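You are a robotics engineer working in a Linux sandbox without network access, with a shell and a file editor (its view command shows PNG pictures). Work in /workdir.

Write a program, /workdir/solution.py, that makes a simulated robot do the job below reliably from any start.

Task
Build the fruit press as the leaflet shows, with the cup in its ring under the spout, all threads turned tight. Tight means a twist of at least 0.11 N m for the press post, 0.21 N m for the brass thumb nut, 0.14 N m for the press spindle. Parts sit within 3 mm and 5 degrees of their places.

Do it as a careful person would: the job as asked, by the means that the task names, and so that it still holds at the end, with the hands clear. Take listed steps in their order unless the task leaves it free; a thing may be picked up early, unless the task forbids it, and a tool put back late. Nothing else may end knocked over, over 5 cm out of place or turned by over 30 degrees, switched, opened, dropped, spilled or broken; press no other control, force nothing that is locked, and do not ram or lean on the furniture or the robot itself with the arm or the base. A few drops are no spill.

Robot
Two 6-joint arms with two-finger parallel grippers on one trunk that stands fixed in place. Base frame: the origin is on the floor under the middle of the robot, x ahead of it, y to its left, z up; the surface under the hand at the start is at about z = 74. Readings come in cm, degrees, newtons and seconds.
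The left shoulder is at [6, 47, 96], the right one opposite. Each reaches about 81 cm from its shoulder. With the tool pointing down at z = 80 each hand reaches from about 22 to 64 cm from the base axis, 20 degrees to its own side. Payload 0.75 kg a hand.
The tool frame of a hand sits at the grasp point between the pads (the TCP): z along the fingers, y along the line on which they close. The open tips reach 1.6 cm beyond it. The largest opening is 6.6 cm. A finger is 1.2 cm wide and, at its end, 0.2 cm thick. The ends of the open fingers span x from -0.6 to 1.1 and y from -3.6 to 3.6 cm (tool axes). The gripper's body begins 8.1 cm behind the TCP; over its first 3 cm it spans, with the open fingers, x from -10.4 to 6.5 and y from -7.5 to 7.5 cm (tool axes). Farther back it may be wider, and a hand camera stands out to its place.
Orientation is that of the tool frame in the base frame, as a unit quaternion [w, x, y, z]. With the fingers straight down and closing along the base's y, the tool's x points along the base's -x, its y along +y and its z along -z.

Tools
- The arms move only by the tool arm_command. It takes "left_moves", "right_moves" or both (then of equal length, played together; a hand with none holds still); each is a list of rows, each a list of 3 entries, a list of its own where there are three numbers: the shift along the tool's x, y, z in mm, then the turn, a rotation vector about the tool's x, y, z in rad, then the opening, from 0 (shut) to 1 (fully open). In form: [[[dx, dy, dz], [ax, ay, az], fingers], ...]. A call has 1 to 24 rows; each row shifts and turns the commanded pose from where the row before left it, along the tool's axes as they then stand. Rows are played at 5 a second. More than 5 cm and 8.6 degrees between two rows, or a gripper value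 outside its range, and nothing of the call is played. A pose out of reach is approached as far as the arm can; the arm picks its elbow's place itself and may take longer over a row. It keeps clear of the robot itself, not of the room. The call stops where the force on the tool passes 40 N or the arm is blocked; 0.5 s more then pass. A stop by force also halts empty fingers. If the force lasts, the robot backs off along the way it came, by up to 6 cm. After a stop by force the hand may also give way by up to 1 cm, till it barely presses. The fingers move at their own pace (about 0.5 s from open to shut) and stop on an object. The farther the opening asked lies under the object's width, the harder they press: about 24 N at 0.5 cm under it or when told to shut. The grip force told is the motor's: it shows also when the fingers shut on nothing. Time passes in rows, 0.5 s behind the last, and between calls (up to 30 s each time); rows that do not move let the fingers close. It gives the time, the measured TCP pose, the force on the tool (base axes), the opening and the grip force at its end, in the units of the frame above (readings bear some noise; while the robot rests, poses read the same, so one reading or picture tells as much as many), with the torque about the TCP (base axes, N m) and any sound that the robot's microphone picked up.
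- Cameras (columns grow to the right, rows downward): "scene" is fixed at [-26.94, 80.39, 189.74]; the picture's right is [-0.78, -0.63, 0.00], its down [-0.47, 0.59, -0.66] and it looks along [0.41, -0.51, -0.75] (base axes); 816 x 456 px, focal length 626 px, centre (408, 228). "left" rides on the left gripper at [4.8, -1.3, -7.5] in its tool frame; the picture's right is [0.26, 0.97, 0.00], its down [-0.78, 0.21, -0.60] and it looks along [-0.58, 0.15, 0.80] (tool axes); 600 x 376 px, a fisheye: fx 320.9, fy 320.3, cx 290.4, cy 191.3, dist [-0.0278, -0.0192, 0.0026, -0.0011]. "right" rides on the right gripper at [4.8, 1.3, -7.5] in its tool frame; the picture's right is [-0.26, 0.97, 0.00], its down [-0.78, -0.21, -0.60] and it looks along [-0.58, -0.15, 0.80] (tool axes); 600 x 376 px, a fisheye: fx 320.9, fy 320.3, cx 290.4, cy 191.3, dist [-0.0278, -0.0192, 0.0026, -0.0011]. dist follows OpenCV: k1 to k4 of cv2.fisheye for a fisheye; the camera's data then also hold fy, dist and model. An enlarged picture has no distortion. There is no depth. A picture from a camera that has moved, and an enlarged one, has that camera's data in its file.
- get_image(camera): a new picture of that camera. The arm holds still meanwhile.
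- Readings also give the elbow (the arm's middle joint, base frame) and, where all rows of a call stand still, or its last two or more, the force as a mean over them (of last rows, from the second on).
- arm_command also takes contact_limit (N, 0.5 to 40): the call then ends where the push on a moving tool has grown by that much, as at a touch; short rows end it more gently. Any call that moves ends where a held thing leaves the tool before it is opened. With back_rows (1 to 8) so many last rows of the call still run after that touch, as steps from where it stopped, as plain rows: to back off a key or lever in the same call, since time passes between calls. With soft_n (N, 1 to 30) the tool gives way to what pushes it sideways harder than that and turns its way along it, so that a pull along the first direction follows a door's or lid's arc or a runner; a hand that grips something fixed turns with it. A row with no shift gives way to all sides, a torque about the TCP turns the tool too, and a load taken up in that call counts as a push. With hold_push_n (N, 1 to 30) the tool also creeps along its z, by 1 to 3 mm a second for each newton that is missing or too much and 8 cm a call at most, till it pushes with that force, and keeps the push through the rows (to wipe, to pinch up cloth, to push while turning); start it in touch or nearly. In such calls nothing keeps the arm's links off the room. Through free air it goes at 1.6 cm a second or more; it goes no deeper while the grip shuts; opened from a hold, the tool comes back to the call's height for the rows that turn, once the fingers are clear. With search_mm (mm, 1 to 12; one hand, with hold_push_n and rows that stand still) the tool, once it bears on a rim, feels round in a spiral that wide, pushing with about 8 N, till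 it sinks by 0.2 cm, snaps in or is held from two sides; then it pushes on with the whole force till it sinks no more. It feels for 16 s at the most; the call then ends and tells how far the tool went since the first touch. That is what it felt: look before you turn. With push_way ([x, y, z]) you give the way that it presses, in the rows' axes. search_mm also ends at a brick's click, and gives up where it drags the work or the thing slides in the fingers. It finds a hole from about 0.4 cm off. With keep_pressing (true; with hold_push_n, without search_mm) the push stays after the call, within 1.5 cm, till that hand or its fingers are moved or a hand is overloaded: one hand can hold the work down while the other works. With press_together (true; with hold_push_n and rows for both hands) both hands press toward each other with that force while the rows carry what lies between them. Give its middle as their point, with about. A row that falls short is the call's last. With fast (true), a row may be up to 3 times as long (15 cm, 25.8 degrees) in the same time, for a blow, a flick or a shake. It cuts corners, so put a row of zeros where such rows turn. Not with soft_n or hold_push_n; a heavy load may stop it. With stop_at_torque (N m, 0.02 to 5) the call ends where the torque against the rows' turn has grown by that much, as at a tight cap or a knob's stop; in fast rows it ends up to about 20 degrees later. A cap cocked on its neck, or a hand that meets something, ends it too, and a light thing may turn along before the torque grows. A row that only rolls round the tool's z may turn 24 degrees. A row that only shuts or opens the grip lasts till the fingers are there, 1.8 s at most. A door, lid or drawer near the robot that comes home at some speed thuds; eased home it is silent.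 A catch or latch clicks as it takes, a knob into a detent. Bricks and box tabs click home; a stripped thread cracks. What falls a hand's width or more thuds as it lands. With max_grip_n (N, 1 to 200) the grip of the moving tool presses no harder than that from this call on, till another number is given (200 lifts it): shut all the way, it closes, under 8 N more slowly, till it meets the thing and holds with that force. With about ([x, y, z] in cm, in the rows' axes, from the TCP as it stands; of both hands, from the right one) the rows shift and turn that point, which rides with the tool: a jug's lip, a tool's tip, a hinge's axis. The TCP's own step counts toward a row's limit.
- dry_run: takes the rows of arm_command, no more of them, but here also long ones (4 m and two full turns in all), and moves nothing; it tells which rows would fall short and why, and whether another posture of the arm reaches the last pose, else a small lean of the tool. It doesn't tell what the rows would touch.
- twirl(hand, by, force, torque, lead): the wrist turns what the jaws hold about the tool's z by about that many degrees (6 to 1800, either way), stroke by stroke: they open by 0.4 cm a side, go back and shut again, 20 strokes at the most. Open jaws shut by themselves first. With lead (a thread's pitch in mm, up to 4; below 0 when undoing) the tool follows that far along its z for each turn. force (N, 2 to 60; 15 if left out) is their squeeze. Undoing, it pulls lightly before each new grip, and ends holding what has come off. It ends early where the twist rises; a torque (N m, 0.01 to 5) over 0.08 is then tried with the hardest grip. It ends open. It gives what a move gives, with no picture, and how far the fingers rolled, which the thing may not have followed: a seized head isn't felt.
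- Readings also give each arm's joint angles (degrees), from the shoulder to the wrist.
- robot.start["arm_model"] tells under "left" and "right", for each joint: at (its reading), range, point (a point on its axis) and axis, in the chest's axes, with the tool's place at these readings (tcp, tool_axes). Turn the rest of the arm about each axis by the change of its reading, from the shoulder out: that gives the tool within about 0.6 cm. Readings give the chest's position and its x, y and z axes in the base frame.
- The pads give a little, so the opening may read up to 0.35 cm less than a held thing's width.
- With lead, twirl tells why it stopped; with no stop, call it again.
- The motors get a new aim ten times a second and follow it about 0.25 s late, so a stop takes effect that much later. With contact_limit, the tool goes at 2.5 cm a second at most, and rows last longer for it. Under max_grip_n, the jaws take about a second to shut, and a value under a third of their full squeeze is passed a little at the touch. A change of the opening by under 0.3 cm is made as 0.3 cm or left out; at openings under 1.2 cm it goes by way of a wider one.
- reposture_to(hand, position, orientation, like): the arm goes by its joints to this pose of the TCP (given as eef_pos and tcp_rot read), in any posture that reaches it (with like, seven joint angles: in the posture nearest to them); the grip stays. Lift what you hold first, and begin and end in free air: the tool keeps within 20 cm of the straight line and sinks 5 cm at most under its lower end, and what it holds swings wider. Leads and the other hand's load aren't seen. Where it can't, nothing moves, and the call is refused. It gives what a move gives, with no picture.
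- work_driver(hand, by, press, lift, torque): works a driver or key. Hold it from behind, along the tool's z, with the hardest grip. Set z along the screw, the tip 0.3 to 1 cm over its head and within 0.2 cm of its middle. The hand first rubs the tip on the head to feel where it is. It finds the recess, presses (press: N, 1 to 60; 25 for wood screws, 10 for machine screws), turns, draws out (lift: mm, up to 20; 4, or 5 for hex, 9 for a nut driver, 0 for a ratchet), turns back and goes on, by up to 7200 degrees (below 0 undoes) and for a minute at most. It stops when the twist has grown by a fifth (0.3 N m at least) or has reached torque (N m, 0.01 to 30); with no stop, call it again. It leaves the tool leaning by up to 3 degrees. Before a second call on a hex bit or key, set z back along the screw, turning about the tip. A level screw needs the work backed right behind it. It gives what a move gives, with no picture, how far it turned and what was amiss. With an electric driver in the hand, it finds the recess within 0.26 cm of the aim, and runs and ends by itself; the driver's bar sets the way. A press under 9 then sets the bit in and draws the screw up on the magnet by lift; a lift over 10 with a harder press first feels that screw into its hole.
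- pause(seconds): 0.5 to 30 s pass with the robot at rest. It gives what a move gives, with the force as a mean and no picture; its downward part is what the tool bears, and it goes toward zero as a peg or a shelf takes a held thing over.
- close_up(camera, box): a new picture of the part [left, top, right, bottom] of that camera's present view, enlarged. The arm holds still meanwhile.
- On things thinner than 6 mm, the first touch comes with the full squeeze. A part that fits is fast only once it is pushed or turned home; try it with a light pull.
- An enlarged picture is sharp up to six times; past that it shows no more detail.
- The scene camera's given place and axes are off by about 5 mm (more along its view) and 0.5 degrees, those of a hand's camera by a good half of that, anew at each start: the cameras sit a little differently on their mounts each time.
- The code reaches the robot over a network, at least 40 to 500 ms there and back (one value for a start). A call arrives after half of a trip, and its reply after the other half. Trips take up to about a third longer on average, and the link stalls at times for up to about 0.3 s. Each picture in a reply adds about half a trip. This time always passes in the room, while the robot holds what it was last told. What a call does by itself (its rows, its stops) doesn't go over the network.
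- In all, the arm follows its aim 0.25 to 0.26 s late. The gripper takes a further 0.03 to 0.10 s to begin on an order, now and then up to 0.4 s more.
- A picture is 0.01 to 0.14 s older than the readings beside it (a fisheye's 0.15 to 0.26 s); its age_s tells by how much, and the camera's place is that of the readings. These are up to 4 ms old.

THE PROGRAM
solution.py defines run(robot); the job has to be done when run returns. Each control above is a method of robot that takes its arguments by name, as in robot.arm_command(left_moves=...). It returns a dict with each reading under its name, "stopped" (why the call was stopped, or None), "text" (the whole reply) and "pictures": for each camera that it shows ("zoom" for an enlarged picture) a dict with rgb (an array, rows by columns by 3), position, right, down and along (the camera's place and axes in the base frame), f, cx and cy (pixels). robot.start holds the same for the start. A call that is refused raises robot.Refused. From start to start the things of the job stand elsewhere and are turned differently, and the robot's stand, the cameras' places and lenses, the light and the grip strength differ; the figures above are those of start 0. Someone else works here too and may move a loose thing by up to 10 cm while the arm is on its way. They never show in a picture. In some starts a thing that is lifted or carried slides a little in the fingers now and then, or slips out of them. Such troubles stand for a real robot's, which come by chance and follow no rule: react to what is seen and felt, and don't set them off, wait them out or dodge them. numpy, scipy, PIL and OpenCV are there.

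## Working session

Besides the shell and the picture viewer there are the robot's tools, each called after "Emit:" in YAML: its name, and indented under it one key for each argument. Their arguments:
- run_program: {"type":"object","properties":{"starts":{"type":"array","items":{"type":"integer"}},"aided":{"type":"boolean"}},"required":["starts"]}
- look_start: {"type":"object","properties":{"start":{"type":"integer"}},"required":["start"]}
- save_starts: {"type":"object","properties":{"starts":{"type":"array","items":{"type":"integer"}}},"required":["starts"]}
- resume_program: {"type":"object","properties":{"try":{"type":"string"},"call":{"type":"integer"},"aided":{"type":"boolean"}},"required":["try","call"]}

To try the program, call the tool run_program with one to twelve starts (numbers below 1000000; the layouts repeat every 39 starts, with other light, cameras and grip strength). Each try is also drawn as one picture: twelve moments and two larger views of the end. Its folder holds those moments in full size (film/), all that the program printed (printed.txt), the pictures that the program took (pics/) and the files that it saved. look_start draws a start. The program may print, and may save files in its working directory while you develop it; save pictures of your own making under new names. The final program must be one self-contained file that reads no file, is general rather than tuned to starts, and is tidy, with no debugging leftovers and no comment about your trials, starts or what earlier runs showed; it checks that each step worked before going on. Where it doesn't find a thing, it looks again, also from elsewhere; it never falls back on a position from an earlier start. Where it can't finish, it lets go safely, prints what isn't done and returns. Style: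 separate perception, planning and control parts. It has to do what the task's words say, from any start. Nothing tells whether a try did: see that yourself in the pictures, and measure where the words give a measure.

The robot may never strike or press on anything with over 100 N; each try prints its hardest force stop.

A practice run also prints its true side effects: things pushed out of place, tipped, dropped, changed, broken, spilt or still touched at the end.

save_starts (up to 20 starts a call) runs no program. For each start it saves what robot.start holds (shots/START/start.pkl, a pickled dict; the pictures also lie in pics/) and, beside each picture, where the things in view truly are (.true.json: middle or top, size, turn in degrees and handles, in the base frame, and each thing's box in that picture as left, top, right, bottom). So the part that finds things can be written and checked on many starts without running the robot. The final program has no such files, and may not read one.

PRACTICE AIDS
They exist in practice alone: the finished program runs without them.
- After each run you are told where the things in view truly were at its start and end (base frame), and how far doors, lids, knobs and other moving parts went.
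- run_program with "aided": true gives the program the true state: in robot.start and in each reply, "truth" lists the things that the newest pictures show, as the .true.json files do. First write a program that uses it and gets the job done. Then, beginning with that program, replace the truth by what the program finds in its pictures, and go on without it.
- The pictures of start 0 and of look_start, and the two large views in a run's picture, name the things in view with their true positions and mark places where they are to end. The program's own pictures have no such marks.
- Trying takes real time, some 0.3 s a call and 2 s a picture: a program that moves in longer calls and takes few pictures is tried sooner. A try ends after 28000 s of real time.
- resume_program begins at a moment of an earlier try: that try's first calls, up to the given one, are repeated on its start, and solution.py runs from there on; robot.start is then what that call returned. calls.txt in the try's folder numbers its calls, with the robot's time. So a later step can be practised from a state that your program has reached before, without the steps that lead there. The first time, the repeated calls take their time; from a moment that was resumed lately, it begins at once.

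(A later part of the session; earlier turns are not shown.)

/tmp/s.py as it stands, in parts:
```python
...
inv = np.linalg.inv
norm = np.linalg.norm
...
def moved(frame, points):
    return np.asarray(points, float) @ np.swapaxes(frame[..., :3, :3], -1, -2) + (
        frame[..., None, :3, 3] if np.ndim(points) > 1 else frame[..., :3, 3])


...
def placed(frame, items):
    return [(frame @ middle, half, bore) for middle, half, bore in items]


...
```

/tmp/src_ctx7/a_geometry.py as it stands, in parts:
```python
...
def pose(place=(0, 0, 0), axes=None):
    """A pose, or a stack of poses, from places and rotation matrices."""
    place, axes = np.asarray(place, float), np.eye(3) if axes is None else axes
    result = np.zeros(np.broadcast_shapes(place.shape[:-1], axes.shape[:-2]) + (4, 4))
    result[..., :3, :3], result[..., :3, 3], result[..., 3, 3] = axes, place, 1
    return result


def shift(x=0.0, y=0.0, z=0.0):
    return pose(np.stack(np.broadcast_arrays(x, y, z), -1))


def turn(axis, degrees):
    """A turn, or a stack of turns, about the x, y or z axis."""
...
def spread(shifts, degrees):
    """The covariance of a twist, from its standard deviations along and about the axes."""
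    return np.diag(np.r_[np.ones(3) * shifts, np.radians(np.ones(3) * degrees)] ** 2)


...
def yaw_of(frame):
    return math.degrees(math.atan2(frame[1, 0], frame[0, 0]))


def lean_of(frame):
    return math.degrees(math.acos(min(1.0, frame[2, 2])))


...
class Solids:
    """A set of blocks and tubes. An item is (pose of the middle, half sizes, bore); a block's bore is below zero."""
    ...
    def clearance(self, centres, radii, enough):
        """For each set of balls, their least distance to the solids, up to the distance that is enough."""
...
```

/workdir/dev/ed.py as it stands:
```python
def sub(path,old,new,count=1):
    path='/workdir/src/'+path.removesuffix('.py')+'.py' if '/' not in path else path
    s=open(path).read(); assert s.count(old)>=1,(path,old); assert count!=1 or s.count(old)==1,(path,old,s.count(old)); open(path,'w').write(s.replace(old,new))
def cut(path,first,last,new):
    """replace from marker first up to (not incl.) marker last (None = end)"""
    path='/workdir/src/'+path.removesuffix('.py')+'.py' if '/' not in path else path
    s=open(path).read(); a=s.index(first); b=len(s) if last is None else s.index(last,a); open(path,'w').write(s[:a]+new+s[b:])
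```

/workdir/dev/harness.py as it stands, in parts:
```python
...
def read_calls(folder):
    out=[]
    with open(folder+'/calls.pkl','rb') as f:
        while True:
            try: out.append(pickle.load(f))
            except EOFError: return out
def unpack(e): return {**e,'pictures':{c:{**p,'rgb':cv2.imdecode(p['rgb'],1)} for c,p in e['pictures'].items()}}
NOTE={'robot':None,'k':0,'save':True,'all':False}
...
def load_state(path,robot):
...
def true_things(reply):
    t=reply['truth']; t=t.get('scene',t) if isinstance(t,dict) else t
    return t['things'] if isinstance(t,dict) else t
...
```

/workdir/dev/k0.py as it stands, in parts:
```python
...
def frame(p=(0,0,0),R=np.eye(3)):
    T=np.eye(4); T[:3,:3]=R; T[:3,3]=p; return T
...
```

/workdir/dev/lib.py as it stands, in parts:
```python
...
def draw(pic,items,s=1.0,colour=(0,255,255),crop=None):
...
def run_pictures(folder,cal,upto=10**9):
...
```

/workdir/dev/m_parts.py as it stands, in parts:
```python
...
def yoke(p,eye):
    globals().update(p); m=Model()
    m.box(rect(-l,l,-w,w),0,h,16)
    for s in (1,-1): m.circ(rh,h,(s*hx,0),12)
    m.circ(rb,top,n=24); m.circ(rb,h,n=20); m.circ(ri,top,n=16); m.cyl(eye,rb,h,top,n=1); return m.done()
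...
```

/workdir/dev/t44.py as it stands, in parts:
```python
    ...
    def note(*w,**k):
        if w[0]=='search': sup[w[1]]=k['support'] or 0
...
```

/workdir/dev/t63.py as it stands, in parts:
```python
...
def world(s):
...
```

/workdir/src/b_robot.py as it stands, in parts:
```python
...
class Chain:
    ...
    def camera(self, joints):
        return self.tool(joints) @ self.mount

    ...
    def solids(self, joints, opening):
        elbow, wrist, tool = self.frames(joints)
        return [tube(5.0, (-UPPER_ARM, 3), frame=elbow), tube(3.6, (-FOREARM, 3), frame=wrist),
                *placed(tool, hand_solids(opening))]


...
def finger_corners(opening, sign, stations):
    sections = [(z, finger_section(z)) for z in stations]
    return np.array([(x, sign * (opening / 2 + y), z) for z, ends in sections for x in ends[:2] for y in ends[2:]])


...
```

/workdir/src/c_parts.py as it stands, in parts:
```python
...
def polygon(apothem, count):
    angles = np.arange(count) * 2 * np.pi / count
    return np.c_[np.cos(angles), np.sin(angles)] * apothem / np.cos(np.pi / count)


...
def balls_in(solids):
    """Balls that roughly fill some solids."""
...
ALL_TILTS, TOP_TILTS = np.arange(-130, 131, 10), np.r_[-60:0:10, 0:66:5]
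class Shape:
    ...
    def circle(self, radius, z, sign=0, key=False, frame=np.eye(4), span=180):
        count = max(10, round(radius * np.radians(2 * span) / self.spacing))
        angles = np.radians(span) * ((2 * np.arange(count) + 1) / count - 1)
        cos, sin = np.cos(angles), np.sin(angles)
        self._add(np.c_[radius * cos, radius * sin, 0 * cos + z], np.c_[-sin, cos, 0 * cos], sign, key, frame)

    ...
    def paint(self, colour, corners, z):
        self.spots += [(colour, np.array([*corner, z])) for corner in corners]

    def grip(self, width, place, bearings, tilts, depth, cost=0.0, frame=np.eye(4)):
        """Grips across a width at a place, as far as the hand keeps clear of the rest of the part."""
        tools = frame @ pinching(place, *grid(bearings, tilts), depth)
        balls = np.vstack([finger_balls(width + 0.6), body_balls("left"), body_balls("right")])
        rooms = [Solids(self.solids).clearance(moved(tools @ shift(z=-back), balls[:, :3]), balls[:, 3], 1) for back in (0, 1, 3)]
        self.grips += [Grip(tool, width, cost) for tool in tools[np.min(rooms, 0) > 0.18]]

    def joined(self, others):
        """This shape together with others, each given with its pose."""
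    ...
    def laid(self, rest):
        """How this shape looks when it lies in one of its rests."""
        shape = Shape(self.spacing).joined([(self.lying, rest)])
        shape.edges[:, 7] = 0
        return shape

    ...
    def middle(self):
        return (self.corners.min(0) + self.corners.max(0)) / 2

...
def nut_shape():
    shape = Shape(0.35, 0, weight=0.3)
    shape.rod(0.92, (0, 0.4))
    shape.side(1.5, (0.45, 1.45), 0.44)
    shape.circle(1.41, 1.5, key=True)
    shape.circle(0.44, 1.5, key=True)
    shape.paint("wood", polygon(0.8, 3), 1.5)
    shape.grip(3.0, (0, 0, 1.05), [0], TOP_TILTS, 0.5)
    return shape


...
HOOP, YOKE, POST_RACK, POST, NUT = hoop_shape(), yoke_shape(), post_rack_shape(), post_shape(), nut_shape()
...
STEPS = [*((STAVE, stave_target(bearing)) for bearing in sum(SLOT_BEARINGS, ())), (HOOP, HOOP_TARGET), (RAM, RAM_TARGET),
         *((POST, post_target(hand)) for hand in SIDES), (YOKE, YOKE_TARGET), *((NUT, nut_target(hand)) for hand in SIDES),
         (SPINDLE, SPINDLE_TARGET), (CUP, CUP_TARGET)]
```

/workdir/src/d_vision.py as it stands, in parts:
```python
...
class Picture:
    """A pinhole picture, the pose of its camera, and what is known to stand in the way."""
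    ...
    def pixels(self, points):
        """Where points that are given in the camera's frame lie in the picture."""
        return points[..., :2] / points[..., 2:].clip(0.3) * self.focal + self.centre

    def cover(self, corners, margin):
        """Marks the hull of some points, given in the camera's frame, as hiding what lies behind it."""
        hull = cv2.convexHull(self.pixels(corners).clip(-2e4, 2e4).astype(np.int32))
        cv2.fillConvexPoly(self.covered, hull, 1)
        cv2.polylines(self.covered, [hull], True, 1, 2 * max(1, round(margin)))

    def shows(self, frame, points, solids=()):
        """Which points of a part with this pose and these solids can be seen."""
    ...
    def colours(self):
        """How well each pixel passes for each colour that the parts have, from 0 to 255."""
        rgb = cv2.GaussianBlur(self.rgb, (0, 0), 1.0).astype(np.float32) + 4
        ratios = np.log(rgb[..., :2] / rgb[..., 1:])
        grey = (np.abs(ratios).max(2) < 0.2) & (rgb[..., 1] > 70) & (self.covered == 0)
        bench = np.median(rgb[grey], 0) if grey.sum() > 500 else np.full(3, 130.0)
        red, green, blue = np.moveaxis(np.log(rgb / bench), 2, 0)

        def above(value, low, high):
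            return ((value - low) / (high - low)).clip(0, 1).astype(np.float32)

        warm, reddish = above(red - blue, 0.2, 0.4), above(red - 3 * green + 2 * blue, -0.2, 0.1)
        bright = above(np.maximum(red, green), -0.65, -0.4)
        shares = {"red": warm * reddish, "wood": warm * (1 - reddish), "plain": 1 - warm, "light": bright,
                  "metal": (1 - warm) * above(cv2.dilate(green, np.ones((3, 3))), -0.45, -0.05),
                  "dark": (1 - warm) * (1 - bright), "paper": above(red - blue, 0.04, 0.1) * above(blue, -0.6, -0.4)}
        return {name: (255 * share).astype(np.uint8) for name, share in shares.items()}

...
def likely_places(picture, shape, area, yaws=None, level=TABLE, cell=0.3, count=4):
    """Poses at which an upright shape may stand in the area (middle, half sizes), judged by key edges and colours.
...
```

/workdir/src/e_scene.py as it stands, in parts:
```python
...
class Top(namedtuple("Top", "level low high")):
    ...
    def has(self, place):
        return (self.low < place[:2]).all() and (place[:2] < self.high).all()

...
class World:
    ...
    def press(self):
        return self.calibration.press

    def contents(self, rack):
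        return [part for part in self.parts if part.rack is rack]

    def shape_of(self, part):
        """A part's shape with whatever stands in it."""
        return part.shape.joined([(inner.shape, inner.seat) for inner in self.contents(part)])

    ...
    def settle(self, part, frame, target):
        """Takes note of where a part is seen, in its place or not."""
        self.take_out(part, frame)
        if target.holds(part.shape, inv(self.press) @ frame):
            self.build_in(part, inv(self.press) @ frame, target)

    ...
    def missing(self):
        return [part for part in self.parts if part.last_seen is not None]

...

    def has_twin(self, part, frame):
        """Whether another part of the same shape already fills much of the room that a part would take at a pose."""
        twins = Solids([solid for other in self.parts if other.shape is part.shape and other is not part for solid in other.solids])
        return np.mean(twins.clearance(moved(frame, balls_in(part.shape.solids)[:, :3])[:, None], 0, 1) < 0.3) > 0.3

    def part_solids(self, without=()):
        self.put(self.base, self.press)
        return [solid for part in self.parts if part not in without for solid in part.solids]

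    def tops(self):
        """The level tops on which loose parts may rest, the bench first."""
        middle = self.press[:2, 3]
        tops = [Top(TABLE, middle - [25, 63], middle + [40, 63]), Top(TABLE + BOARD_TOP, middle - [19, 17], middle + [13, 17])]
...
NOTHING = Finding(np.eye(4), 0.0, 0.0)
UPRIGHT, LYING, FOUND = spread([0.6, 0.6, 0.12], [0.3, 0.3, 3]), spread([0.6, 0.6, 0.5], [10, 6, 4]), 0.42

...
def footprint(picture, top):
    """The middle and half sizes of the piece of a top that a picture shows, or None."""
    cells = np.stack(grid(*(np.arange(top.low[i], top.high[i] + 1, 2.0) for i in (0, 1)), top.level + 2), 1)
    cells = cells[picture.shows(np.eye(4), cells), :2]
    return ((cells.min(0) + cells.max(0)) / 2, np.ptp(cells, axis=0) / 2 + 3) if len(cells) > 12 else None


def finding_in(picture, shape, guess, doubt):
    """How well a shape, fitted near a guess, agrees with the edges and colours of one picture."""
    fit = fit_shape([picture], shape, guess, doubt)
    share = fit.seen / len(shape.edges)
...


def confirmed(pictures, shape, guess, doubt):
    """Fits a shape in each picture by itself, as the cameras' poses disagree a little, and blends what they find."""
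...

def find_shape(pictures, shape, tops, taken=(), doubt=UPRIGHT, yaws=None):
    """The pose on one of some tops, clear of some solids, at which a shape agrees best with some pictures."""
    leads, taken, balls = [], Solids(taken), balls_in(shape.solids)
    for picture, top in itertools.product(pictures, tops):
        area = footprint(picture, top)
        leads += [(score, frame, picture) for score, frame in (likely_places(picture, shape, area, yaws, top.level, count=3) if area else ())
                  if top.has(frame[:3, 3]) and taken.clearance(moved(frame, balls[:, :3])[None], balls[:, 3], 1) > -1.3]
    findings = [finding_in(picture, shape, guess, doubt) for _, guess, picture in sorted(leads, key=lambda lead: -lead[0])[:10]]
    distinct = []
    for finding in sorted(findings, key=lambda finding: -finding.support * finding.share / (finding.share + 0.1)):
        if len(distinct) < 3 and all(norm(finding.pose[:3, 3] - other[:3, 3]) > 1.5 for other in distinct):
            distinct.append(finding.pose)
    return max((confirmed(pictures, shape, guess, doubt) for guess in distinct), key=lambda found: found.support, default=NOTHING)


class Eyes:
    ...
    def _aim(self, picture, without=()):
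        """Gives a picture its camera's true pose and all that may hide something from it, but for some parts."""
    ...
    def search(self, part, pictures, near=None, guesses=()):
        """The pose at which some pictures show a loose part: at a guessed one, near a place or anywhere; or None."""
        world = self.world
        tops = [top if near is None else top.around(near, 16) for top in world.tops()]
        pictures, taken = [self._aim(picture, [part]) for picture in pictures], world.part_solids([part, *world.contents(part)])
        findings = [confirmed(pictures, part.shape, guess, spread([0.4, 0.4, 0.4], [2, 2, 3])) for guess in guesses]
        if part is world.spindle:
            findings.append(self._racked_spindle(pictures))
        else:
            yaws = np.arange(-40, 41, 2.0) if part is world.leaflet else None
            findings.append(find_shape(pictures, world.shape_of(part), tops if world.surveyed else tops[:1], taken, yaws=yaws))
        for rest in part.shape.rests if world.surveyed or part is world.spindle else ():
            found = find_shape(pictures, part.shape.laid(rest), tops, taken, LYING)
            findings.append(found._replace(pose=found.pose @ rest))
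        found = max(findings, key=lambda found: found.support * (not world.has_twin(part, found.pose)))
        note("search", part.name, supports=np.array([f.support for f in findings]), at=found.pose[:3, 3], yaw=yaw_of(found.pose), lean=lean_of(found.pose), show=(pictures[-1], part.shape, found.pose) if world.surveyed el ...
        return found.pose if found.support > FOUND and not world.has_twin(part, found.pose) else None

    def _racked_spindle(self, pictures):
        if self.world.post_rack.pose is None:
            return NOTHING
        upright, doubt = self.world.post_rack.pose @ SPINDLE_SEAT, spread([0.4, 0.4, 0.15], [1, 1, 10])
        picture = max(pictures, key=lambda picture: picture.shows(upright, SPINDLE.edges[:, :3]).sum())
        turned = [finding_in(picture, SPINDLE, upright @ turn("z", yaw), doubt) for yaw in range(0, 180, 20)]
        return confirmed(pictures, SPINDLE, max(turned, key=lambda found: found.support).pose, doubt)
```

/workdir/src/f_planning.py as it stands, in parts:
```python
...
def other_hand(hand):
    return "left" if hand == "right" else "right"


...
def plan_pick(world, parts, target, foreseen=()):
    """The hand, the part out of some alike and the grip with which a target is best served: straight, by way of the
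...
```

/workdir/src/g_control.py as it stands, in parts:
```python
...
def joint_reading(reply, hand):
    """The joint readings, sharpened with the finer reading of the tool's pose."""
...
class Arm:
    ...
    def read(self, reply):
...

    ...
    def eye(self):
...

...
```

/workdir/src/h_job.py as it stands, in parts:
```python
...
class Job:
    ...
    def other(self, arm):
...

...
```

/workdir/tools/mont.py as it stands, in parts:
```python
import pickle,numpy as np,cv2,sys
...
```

```bash
cd /workdir; sed -n '/^def save_state/,$p' dev/harness.py | head -90; cat dev/lib.py | head -60
```

```text
def save_state(job,name):
    r=job.robot
    class P(pickle.Pickler):
        def persistent_id(s,o):
            if o is r: return 'robot'
            if isinstance(o,Zoom): return 'zoom'
            for k,v in globals().items():
                if isinstance(v,Shape) and v is o: return k
            if isinstance(o,Target):
                for k,(_,t) in enumerate(STEPS):
                    if t is o: return k
        def reducer_override(s,o):
            if type(o).__name__ in ('Job','Arm','World','Eyes','Part','Calibration','Chain'): return (dict,(),None,None,iter({**o.__dict__,'__cls':type(o).__name__}.items()))
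            if isinstance(o,Picture) and o is not job.eyes.scene: return (type(None),())
            if isinstance(o,Picture): return (dict,(),None,None,iter({'__cls':'Picture',**{k:getattr(o,k) for k in ('stated','focal','centre','size')}}.items()))
            if isinstance(o,tuple) and hasattr(o,'_fields'): return (dict,([('__nt',type(o).__name__),('v',list(o))],))
            return NotImplemented
    os.makedirs('state',exist_ok=True)
    with open(f'state/{r.n}_{name}.pkl','wb') as f: P(f).dump(job)
def load_state(path,robot):
    class U(pickle.Unpickler):
        def persistent_load(s,k): return STEPS[k][1] if isinstance(k,int) else robot if k=='robot' else Zoom(pickle.load(open('/workdir/shots/0/start.pkl','rb'))['pictures']['left']) if k=='zoom' else globals()[k]
    memo={}
    def fix(o):
        if id(o) in memo: return memo[id(o)]
        if isinstance(o,dict) and '__cls' in o:
            n=memo[id(o)]=object.__new__(globals()[o['__cls']]); n.__dict__.update({k:fix(v) for k,v in o.items() if k!='__cls'}); return n
        if isinstance(o,dict) and '__nt' in o: return globals()[o['__nt']](*map(fix,o['v']))
        if isinstance(o,dict): n=memo[id(o)]={}; n.update({k:fix(v) for k,v in o.items()}); return n
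        if isinstance(o,list): n=memo[id(o)]=[]; n.extend(map(fix,o)); return n
        return o
    root=U(open(path,'rb')).load(); return fix(root)
def true_things(reply):
    t=reply['truth']; t=t.get('scene',t) if isinstance(t,dict) else t
    return t['things'] if isinstance(t,dict) else t
def put_truth(W,things):
    by={}
    for o in things: by.setdefault(o['name'],[]).append(o)
    for name,p in (('basket hoop',W.hoop),('pressing ram',W.ram),('press yoke',W.yoke),('enamel juice cup',W.cup)):
        if name in by: o=by[name][0]; W.put(p,standing(*o['centre'][:2],74,o['yaw']+(0 if name!='basket hoop' else 0)))
    if len(by.get('oak stave',[]))==10: W.put(W.stave_rack,standing(*np.mean([o['centre'] for o in by['oak stave']],0)[:2],74,by['oak stave'][0]['yaw']))
    if 'press post' in by: o=by['press post'][0]; W.put(W.post_rack,standing(*o['centre'][:2],74,o['yaw'])@shift(10.5))
def pack_picture(p):
    d={k:v for k,v in p.__dict__.items() if k not in('light','colours','rgb','covered','loads')}
    return d,cv2.imencode('.png',p.rgb,[cv2.IMWRITE_PNG_COMPRESSION,1])[1],cv2.imencode('.png',p.covered)[1]
def unpack_picture(t):
    p=object.__new__(Picture); p.__dict__.update(t[0]); p.rgb=cv2.imdecode(t[1],1); p.covered=cv2.imdecode(t[2],0)
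    p.light=cv2.GaussianBlur((p.rgb/np.float32(128))**np.float32(2.2),(0,0),0.8); return p
def dump_case(tag,pictures,**kw):
    if NOTE['save']:
        os.makedirs('cases',exist_ok=True); r=NOTE['robot']
        pickle.dump(dict(kw,pictures=[pack_picture(p) for p in pictures]),open('cases/%04d_%s.pkl'%(r.n,tag.replace(' ','')),'wb'))
def load_case(path):
    c=pickle.load(open(path,'rb')); c['pictures']=[unpack_picture(t) for t in c['pictures']]; return c
_measure=Eyes.measure
def _dumping_measure(s,part,pictures,guess,*a,**k):
    out=_measure(s,part,pictures,guess,*a,**k); arm=[x for x in s.arms.values() if x.load is part]
    dump_case(('held_' if arm else 'placed_')+part.name,pictures,guess=guess,args=a,out=out,tool=arm[0].tool if arm else None,press=s.world.press); return out
Eyes.measure=_dumping_measure
class Replay:
    class Refused(Exception): pass
    class End(Exception): pass
    def __init__(s,folder,n): s.log=read_calls(folder); s.n=n; s.last=unpack(s.log[n-1][2]); s.start=s.last
    def __getattr__(s,name):
        if name.startswith('_'): raise AttributeError(name)
        def call(**kw):
            if s.n>=len(s.log) or s.log[s.n][0]!=name: raise s.End(f'{s.n} {name}')
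            s.n+=1; s.last=unpack(s.log[s.n-1][2]); return s.last
        return call
def replay(folder,state):
    path=glob.glob(folder+'/state/'+state+'*')[0]
    r=NOTE['robot']=Replay(folder,int(os.path.basename(path).split('_')[0])); return r,load_state(path,r)
"""dev: loads the src modules into one namespace, plus drawing helpers"""
import glob,sys,pickle,json,time
sys.path.insert(0,'/workdir/tools')
for _f in sorted(glob.glob('/workdir/src/*.py')): exec(compile(open(_f).read(),_f,'exec'))
from mont import mont
np.set_printoptions(suppress=True,linewidth=200,precision=2)
def load(s): return pickle.load(open(f'/workdir/shots/{s}/start.pkl','rb'))
def truth(s,cam='scene'): return json.load(open(glob.glob(f'/workdir/shots/{s}/pics/*{cam}.true.json')[0]))
def draw(pic,items,s=1.0,colour=(0,255,255),crop=None):
    im=cv2.resize(pic.rgb,None,fx=s,fy=s,interpolation=cv2.INTER_CUBIC); allu=[]
    for shape,frame in items:
        P=shape.outline(moved(inv(frame),pic.camera[:3,3]))[0]; P=P[pic.shows(frame,P,shape.solids)]
        for u in (pic.pixels(moved(inv(pic.camera)@frame,P))+0.5)*s-0.5:
            cv2.circle(im,tuple(np.round(u*16).astype(int)),12,colour,-1,cv2.LINE_AA,4); allu.append(u)
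    cs,_=cv2.findContours(cv2.resize(pic.covered,None,fx=s,fy=s),cv2.RETR_EXTERNAL,cv2.CHAIN_APPROX_SIMPLE); cv2.drawContours(im,cs,-1,(255,0,255),1)
    if crop and allu:
        c=np.mean([np.min(allu,0),np.max(allu,0)],0); im=cv2.getRectSubPix(im,(crop,crop),tuple(map(float,np.round(c)+.5*(1-crop%2))))
    return im
exec(open('/workdir/dev/harness.py').read())
def run_pictures(folder,cal,upto=10**9):
    out=[]
    for i,(n,kw,e) in enumerate(read_calls(folder)[:upto]):
        if 'left_joint angles' in e: last=e
        if n=='close_up' and kw['camera'] in SIDES:
            h=kw['camera']; p=Picture(unpack(e)['pictures']['zoom']); p.hand,p.joints,p.n,p.reply=h,joint_reading(last,h),i+1,last
            p.camera=cal.chains[h].camera(p.joints); p.robot_solids=[]; p.anchored=None; p.loads=[]
            for sign in (1,-1): p.cover(moved(inv(cal.chains[h].mount), finger_corners(last[h+'_gripper_width'], sign, (1.7, -4.4, -5.6))), 0.012 * p.focal)
            out.append(p)
    return out

def calibrated(name):
    mounts,press,S=pickle.load(open('/workdir/dev/sight2.pkl','rb'))[name]; cal=Calibration(mounts); cal.expect(press[:2,3],2)
    for s in S: cal.add(*s[:4])
    return cal
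```

```bash
cd /workdir; export OMP_NUM_THREADS=1 OPENBLAS_NUM_THREADS=1; cat > dev/t87.py <<'EOF'
exec(open('/workdir/dev/lib.py').read())
NOTE['save']=False
def case(f,k=0,span=30):
    path=sorted(glob.glob(f'runs/{f}/state/*stuck*'))[k]; n=int(os.path.basename(path).split('_')[0])
    job=load_state(path,None); W=job.world; log=read_calls(f'runs/{f}'); pics=[]; last=None; T=[]
    for i,(name,kw,e) in enumerate(log[:n+span]):
        if 'left_joint angles' in e: last=e
        if i>=n and name=='close_up':
            h=kw['camera']; p=Picture(unpack(e)['pictures']['zoom']); p.hand,p.joints,p.n=h,joint_reading(last,h),i+1
            o=other_hand(h); p.robot_solids=job.arms[o].chain.solids(joint_reading(last,o),last[o+'_gripper_width']); p.anchored=None; p.loads=[]
            for sign in (1,-1): p.cover(moved(inv(job.arms[h].chain.mount), finger_corners(last[h+'_gripper_width'], sign, (1.7, -4.4, -5.6))), 0.012 * p.focal)
            pics.append(job.eyes._aim(p)); T+=[o for o in true_things(e) if 'nut' in o['name']]
    return job,pics,T
if __name__=='__main__':
    ims=[]
    for f in ('040_start15','040_start10','040_start6'):
        job,pics,T=case(f); W=job.world; c=np.array(T[-1]['centre']); print(f,len(pics),T[-1]['centre'],T[-1]['tilt'],'last',W.missing[0].last_seen[:3,3].round(1),'press',W.press[:3,3].round(1))
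        row=[]
        for p in pics:
            if p.shows(np.eye(4),c[None]+[0,0,.8])[0]:
                u=p.pixels(moved(inv(p.camera),c)); row.append(cv2.resize(cv2.getRectSubPix(p.rgb,(80,80),tuple(map(float,u))),None,fx=2.5,fy=2.5,interpolation=cv2.INTER_CUBIC))
                print('  ',p.n,p.hand,'px/cm %.1f'%(p.focal/norm(p.camera[:3,3]-c)),end='')
        print(); row=(row+[np.zeros((200,200,3),np.uint8)]*6)[:6]; ims.append(np.hstack(row))
    cv2.imwrite('/tmp/m.png',np.vstack(ims)[...,::-1])
EOF
python dev/t87.py
```

```text
040_start15 13 [59.5, 23.2, 74.7] 0 last [45.1 21.  94.5] press [45.1 10.2 74. ]
   598 left px/cm 11.0   600 left px/cm 12.1   602 left px/cm 10.4   606 left px/cm 10.2   612 left px/cm 8.1
040_start10 14 [64.9, 51.9, 75.5] 90 last [46.2 26.  94.5] press [46.3 15.2 74. ]
   639 left px/cm 8.7   643 left px/cm 7.9   649 left px/cm 11.8   667 left px/cm 8.7Traceback (most recent call last):
  File "/workdir/dev/t87.py", line 17, in <module>
    job,pics,T=case(f); W=job.world; c=np.array(T[-1]['centre']); print(f,len(pics),T[-1]['centre'],T[-1]['tilt'],'last',W.missing[0].last_seen[:3,3].round(1),'press',W.press[:3,3].round(1))
                                                                                                                         ~~~~~~~~~^^^
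IndexError: list index out of range
```

View /tmp/m.png

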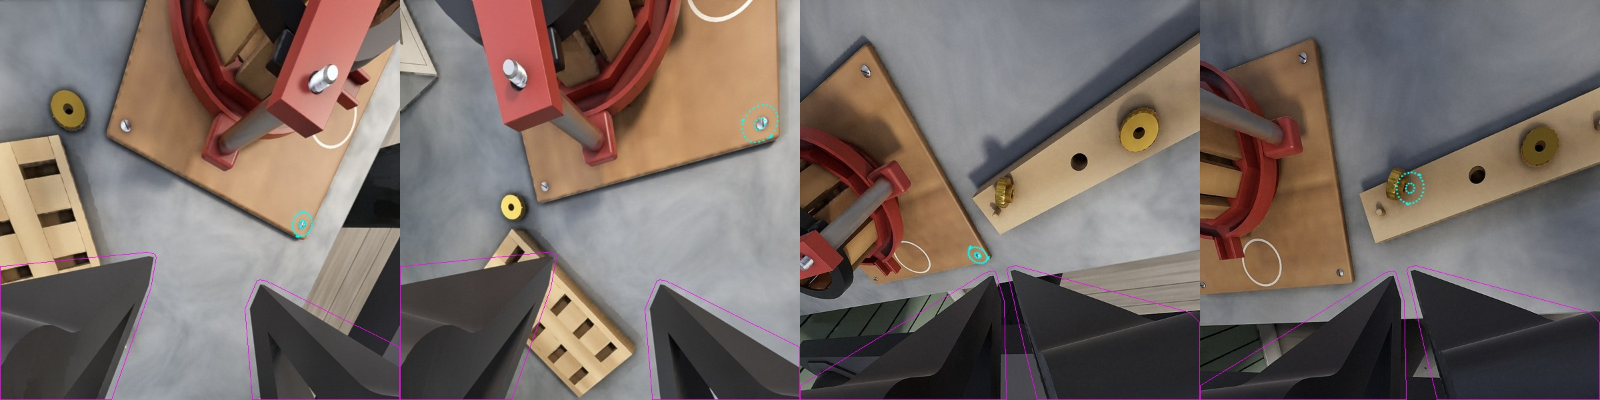

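```bash
cd /workdir; export OMP_NUM_THREADS=1 OPENBLAS_NUM_THREADS=1; cat > dev/t88.py <<'EOF'
exec(open('/workdir/dev/lib.py').read())
NOTE['save']=False
rows=[]
for path in sorted(glob.glob('runs/0[34][809]_start*/state/*survey*')):
    f=os.path.dirname(os.path.dirname(path)); n=int(os.path.basename(path).split('_')[0])
    try: job=load_state(path,None)
    except Exception: continue
    W=job.world
    for p in run_pictures(f,W.calibration,n)[14:]:
        job.eyes._aim(p,[])
        rgb=cv2.GaussianBlur(p.rgb,(0,0),1.0).astype(np.float32)+4
        ratios=np.log(rgb[...,:2]/rgb[...,1:]); grey=(np.abs(ratios).max(2)<0.2)&(rgb[...,1]>70)&(p.covered==0)
        bench=np.median(rgb[grey],0) if grey.sum()>500 else np.full(3,130.)
        sets=[(0,x.pose,np.c_[polygon(0.95,6),np.full(6,1.52)]) for x in W.nuts]+[(1,x.pose,np.c_[polygon(1.52,12),np.full(12,.95)]) for x in W.nuts]
        sets+=[(2,W.yoke.pose,np.c_[polygon(1.0,8),np.full(8,2.02)])]
        sets+=[(3+k,x.pose,np.array([q+[0,0,.03] for c,q in x.shape.spots if c=='wood'])) for k,x in enumerate((W.base,W.post_rack,W.stave_rack,W.ram))]
        for k,fr,P in sets:
            s=p.shows(fr,P)
            if s.any():
                u=p.pixels(moved(inv(p.camera)@fr,P[s])).round().astype(int); v=np.log(rgb[u[:,1],u[:,0]]/bench)
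                rows+=[(k,*x) for x in v]
R=np.array(rows); np.save('dev/colours.npy',R)
im=np.full((600,900,3),255,np.uint8); C=[(0,0,255),(255,0,255),(0,160,255),(255,0,0),(0,160,0),(160,160,0),(0,0,0)]
for k,r,g,b in R[np.random.permutation(len(R))]: cv2.circle(im,(int(100+(g-b)*500),int(500-(r-g)*900)),1,C[int(k)],-1)
for x in np.arange(0,1.6,.2): cv2.putText(im,'%.1f'%x,(int(100+x*500),590),0,.4,(0,0,0))
for y in np.arange(0,.6,.1): cv2.putText(im,'%.1f'%y,(5,int(500-y*900)),0,.4,(0,0,0))
cv2.imwrite('/tmp/m.png',im); print(np.bincount(R[:,0].astype(int)))
EOF
python dev/t88.py
```

```text
[1069 1650  592  840 1028 1754  755]
```

View /tmp/m.png

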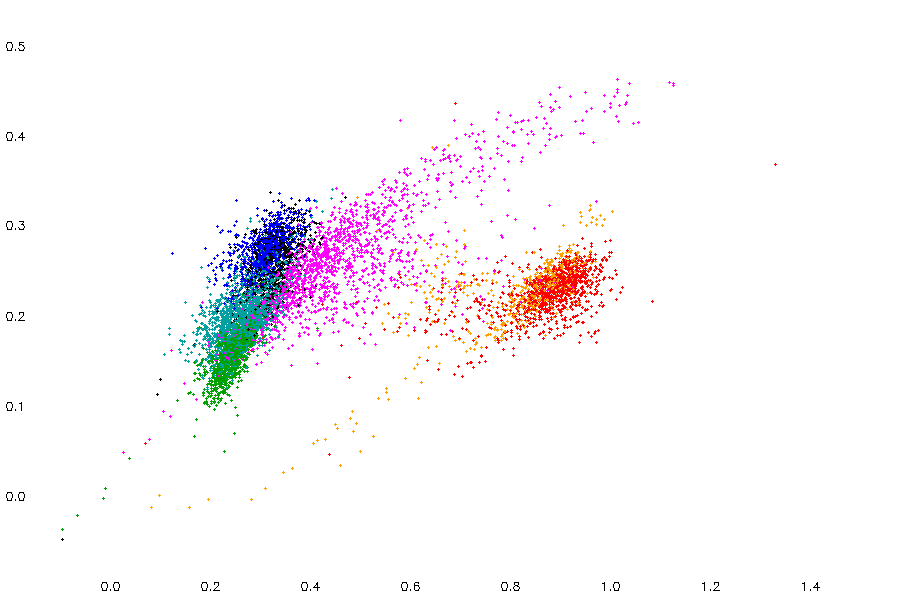

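```bash
cd /workdir; export OMP_NUM_THREADS=1 OPENBLAS_NUM_THREADS=1; cat dev/t44.py; cp -r src /tmp/src_before_brass; cat > /tmp/e1.py <<'EOF'
exec(open('/workdir/dev/ed.py').read())
sub('d_vision','''"plain": 1 - warm, "light": bright,
''','''"plain": 1 - warm, "light": bright,
                  "brass": (1 - reddish) * above(green - blue, 0.4, 0.55),
''')
sub('c_parts','''    shape.paint("wood", polygon(0.8, 3), 1.5)
    shape.grip(3.0, (0, 0, 1.05), [0], TOP_TILTS, 0.5)
''','''    shape.circle(1.41, 0.42)
    shape.circle(0.44, 0)
    shape.lying = shape.joined([])
    shape.rests = [shift(z=1.5) @ turn("y", 180), shift(-0.95, 0, 1.5) @ turn("y", 90)]
    shape.lying.paint("brass", polygon(0.9, 6), 0.95)
    shape.paint("brass", polygon(0.8, 4), 1.5)
    shape.grip(3.0, (0, 0, 1.05), [0], TOP_TILTS, 0.5)
    shape.grip(3.0, (0, 0, 0.85), [0], np.r_[-170:-65:10, 70:181:10], 0.45, 6.0)
''')
cut('e_scene','def find_shape(','    findings = [finding_in(picture, shape, guess, doubt) for _, guess','''def find_shape(pictures, shape, tops, vacant=lambda frame: True, doubt=UPRIGHT, yaws=None):
    """The vacant pose on one of some tops at which a shape agrees best with some pictures."""
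    leads, spots = [], np.array([point for _, point in shape.spots])
    for picture, top in itertools.product(pictures, tops):
        area = footprint(picture, top)
        leads += [(score, frame, picture) for score, frame in (likely_places(picture, shape, area, yaws, top.level) if area else ())
                  if top.has(frame[:3, 3]) and picture.shows(frame, spots).mean() > 0.25 and vacant(frame)]
''')
cut('e_scene','    def has_twin(','    def part_solids','''    def has_room(self, part, frame):
        """Whether a part could have a pose without being deep in another part or in the place of one of its own shape."""
        balls = balls_in(self.shape_of(part).solids)
        middles, others = moved(frame, balls[:, :3]), self.part_solids([part, *self.contents(part)])
        twins = [solid for other in self.parts if other.shape is part.shape and other is not part for solid in other.solids]
        return (Solids(others).clearance(middles[None], balls[:, 3], 1)[0] > -1.3
                and np.mean(Solids(twins).clearance(middles[:, None], 0, 1) < 0.3) < 0.3)

''')
cut('e_scene','        pictures, taken = [self._aim(picture, [part])','    def _racked_spindle','''        pictures = [self._aim(picture, [part]) for picture in pictures]
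        findings = [confirmed(pictures, part.shape, guess, spread([0.4, 0.4, 0.4], [2, 2, 3])) for guess in guesses]
        if part is world.spindle:
            findings.append(self._racked_spindle(pictures))
        else:
            findings.append(find_shape(pictures, world.shape_of(part), tops if world.surveyed else tops[:1],
                                       functools.partial(world.has_room, part), yaws=LEAFLET_YAWS if part is world.leaflet else None))
        for rest in part.shape.rests if world.surveyed or part is world.spindle else ():
            found = find_shape(pictures, part.shape.laid(rest), tops, lambda frame: world.has_room(part, frame @ rest), LYING)
            findings.append(found._replace(pose=found.pose @ rest))
        note("search", part.name, supports=np.array([f.support for f in findings]))
        found = max(findings, key=lambda found: found.support * world.has_room(part, found.pose))
        note("found", at=found.pose[:3, 3], yaw=yaw_of(found.pose), lean=lean_of(found.pose), show=(pictures[-1], part.shape, found.pose) if world.surveyed else None)
        return found.pose if found.support > FOUND and world.has_room(part, found.pose) else None

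''')
sub('e_scene','''UPRIGHT, LYING, FOUND =''','''LEAFLET_YAWS = np.arange(-40, 41, 2.0)
UPRIGHT, LYING, FOUND =''')
EOF
python /tmp/e1.py; grep -n "def clearance" -A22 src/a_geometry.py
```

```text
exec(open('/workdir/dev/lib.py').read())
NOTE['save']=False
def survey_case(folder):
    r,job=replay(folder,''); c=load_case(glob.glob(folder+'/cases/*survey*')[0])
    for p in c['pictures']: p.loads=[]
    return job,c
if __name__=='__main__' and len(sys.argv)>1:
  for folder in sorted(sum((glob.glob('/workdir/runs/'+a) for a in sys.argv[1:]),[])):
    job,c=survey_case(folder); W=job.world; t=time.process_time(); sup={}
    def note(*w,**k):
        if w[0]=='search': sup[w[1]]=k['support'] or 0
    job.eyes.find_all(c['pictures']) if hasattr(Eyes,'find_all') else [job.eyes.search(p,c['pictures']) for p in W.loose]
    T=World(job.calibration); put_truth(T,c['truth']); out=[]
    for p,q in zip(W.loose,T.loose):
        s='%s %.2f'%(p.name[:6],sup.get(p.name,-1))
        if p.pose is None: s+=' NONE'
        elif q.pose is not None:
            e=norm((p.pose-q.pose)[:3,3]); a=abs(wrapped(yaw_of(p.pose)-yaw_of(q.pose),p.shape.period)) if p.shape.period else 0
            s+=' e%.1f'%e+(' BAD' if e>0.7 or a>4 else '')
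        else: s+=' @%.0f,%.0f'%tuple(p.pose[:2,3])
        out.append(s)
    print(folder[-11:],'%.0fs'%(time.process_time()-t),' | '.join(out),flush=True)
    pickle.dump({p.name:p.pose for p in W.loose},open(folder+'/found.pkl','wb'))
138:    def clearance(self, centres, radii, enough):
139-        """For each set of balls, their least distance to the solids, up to the distance that is enough."""
140-        result = np.full(len(centres), float(enough))
141-        middles = centres.mean(1)
142-        extent = (norm(centres - middles[:, None], axis=2) + radii).max(1)
143-        near = self._distances(middles, slice(None)) < extent + enough
144-        for k in np.flatnonzero(near.any(1)):
145-            sets = np.flatnonzero(near[k])
146-            distances = self._distances(centres[sets].reshape(-1, 3), [k]).reshape(len(sets), -1)
147-            result[sets] = np.minimum(result[sets], (distances - radii).min(1))
148-        return result
149-
150-    def hide(self, eye, points, skin=0.03):
151-        """Which points cannot be seen from the eye."""
152-        start = moved(self.inward, [eye])
153-        ray = moved(self.inward, points) - start + 1e-9
154-        half = self.half - skin
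155-        ends = (-half - start) / ray, (half - start) / ray
156-        enter, leave = np.minimum(*ends).max(2).clip(0), np.maximum(*ends).min(2).clip(None, 1)
157-        square = (ray[..., :2] ** 2).sum(2)
158-        nearest = -(ray[..., :2] * start[..., :2]).sum(2) / square
159-        miss = ((start[..., :2] + nearest[..., None] * ray[..., :2]) ** 2).sum(2)
160-        outer = np.where(self.bore < 0, np.inf, np.sqrt((half[..., 0] ** 2 - miss).clip(0) / square))
```

```bash
cd /workdir; export OMP_NUM_THREADS=1 OPENBLAS_NUM_THREADS=1; cat > /tmp/e1.py <<'EOF'
exec(open('/workdir/dev/ed.py').read())
cut('e_scene','    def has_room(','    def part_solids','''    def has_twin(self, part, frame):
        """Whether another part of the same shape already fills much of the room that a part would take at a pose."""
        twins = Solids([solid for other in self.parts if other.shape is part.shape and other is not part for solid in other.solids])
        return np.mean(twins.clearance(moved(frame, balls_in(part.shape.solids)[:, :3])[:, None], 0, 1) < 0.3) > 0.3

    def vacancy(self, part, rest=np.eye(4)):
        """The test whether a part, in one of its rests, could be at a pose without being deep in another part."""
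        others, balls = Solids(self.part_solids([part, *self.contents(part)])), balls_in(placed(rest, self.shape_of(part).solids))
        return lambda frame: (others.clearance(moved(frame, balls[:, :3])[None], balls[:, 3], 1)[0] > -1.3
                              and not self.has_twin(part, frame @ rest))

''')
sub('e_scene','functools.partial(world.has_room, part), yaws','world.vacancy(part), yaws')
sub('e_scene','lambda frame: world.has_room(part, frame @ rest), LYING','world.vacancy(part, rest), LYING')
sub('e_scene','found.support * world.has_room(part, found.pose))','found.support * (not world.has_twin(part, found.pose)))')
sub('e_scene','and world.has_room(part, found.pose) else None','and not world.has_twin(part, found.pose) else None')
EOF
python /tmp/e1.py; cat > dev/t89.py <<'EOF'
exec(open('/workdir/dev/t87.py').read().split("if __name__")[0])
def note(*w,show=None,**k):
    if w[0] in('search','found'): print('   ',*['%s=%s'%(a,np.round(b,2)) for a,b in k.items()],end='')
ims=[]
for f in ('040_start15','040_start10','040_start6'):
    job,pics,T=case(f); W=job.world; part=W.missing[0]; near=moved(part.last_seen,part.shape.middle); print(f,len(pics),T[-1]['centre'] if T else None)
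    for P,about in ((pics[:2],near),(pics[:3],near),(pics[:13],None)):
        t=time.process_time(); s=job.eyes.search(part,P,about); print('  %.1fs'%(time.process_time()-t),None if s is None else moved(s,NUT.middle))
    if s is not None:
        P=[p for p in pics if p.shows(s,NUT.middle[None])[0]][:4]
        ims+=[draw(p,[(NUT,s)],3,crop=200) for p in P]+[np.zeros((200,200,3),np.uint8)]*(4-len(P))
        part.last_seen=None; target=STEPS[-4][1]; W.settle(part,s,target); t=time.process_time(); pk=plan_pick(W,[part],target)
        print('   pick',pk.hand,'%.1f'%pk.cost,'tilt in part %.0f'%(180-lean_of(pk.grip.tool)),'hand %.0f'%(180-lean_of(part.pose@pk.variant@pk.grip.tool)),'%.1fs'%(time.process_time()-t))
cv2.imwrite('/tmp/m.png',np.vstack([np.hstack(ims[k:k+4]) for k in range(0,len(ims),4)])[...,::-1])
EOF
python dev/t89.py
```

```text
040_start15 13 [59.5, 23.2, 74.7]
    supports=[0.81 0.28 0.38]    at=[58.59 23.51 73.93] yaw=0.0 lean=0.04  2.3s [58.59 23.5  74.65]
    supports=[0.82 0.28 0.38]    at=[58.59 23.53 73.93] yaw=0.0 lean=0.04  3.3s [58.59 23.53 74.66]
    supports=[0.83 0.34 0.42]    at=[58.61 23.52 73.94] yaw=0.0 lean=0.04  11.0s [58.61 23.52 74.66]
   pick left 0.0 tilt in part 5 hand 5 0.2s
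040_start10 14 [64.9, 51.9, 75.5]
    supports=[0.07 0.2  0.64]    at=[48.28 17.49 82.95] yaw=18.85 lean=85.11  2.0s [49.   17.49 83.02]
    supports=[0.1  0.19 0.41]    at=[48.28 17.49 82.95] yaw=18.82 lean=85.11  2.9s None
    supports=[0.44 0.39 0.69]    at=[65.26 53.04 75.3 ] yaw=67.57 lean=90.65  10.2s [65.13 52.32 75.3 ]
   pick left 1.2 tilt in part 65 hand 27 0.3sTraceback (most recent call last):
  File "/workdir/dev/t89.py", line 6, in <module>
    job,pics,T=case(f); W=job.world; part=W.missing[0]; near=moved(part.last_seen,part.shape.middle); print(f,len(pics),T[-1]['centre'] if T else None)
                                          ~~~~~~~~~^^^
IndexError: list index out of range
```

View /tmp/m.png

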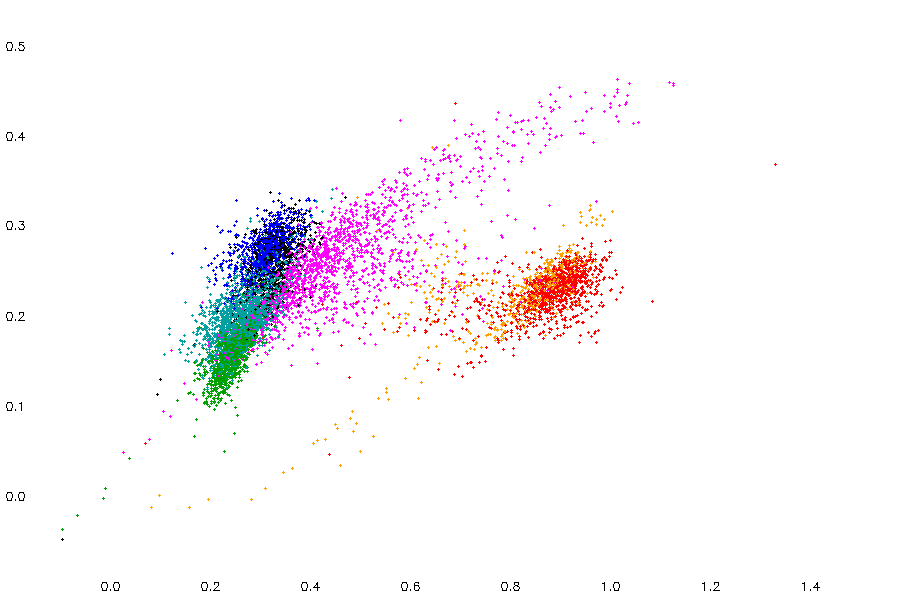

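```bash
cd /workdir; export OMP_NUM_THREADS=1 OPENBLAS_NUM_THREADS=1; cat > dev/t89.py <<'EOF'
exec(open('/workdir/dev/t87.py').read().split("if __name__")[0])
def note(*w,show=None,**k):
    if w[0] in('search','found'): print('   ',*['%s=%s'%(a,np.round(b,2)) for a,b in k.items()],end='')
ims=[]
for f,k in (('040_start10',0),('040_start6',1)):
    job,pics,T=case(f,k); W=job.world; part=W.missing[0]; near=moved(part.last_seen,part.shape.middle); print(f,len(pics),T[-1]['centre'] if T else None)
    for P,about in ((pics[:2],near),(pics[:13],None)):
        t=time.process_time(); s=job.eyes.search(part,P,about); print('  %.1fs'%(time.process_time()-t),None if s is None else moved(s,NUT.middle))
        if s is not None:
            P=[p for p in P if p.shows(s,NUT.corners).any()][:4]
            ims+=[draw(p,[(NUT,s)],3,crop=200) for p in P]+[np.zeros((200,200,3),np.uint8)]*(4-len(P))
    if s is not None:
        part.last_seen=None; target=STEPS[-4][1]; W.settle(part,s,target); t=time.process_time(); pk=plan_pick(W,[part],target)
        print('   pick',pk.hand,'%.1f'%pk.cost,'tilt in part %.0f'%(180-lean_of(pk.grip.tool)),'hand %.0f'%(180-lean_of(part.pose@pk.variant@pk.grip.tool)),'%.1fs'%(time.process_time()-t))
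ims=[cv2.resize(i,(200,200)) for i in ims]
cv2.imwrite('/tmp/m.png',np.vstack([np.hstack(ims[k:k+4]) for k in range(0,len(ims),4)])[...,::-1])
EOF
python dev/t89.py
```

```text
040_start10 14 [64.9, 51.9, 75.5]
    supports=[0.07 0.2  0.64]    at=[48.28 17.49 82.95] yaw=18.85 lean=85.11  1.9s [49.   17.49 83.02]
    supports=[0.44 0.39 0.69]    at=[65.26 53.04 75.3 ] yaw=67.57 lean=90.65  10.2s [65.13 52.32 75.3 ]
   pick left 1.2 tilt in part 65 hand 27 0.3s
040_start6 15 [40.0, -22.0, 78.3]
    supports=[0.8  0.33 0.62]    at=[ 39.26 -23.14  77.77] yaw=-101.17 lean=93.56  2.0s [ 39.58 -22.49  77.73]
    supports=[0.41 0.41 0.79]    at=[43.84 -4.05 82.9 ] yaw=70.27 lean=90.03  12.7s [44.49 -4.36 82.9 ]
   pick left inf tilt in part 60 hand 150 0.9s
```

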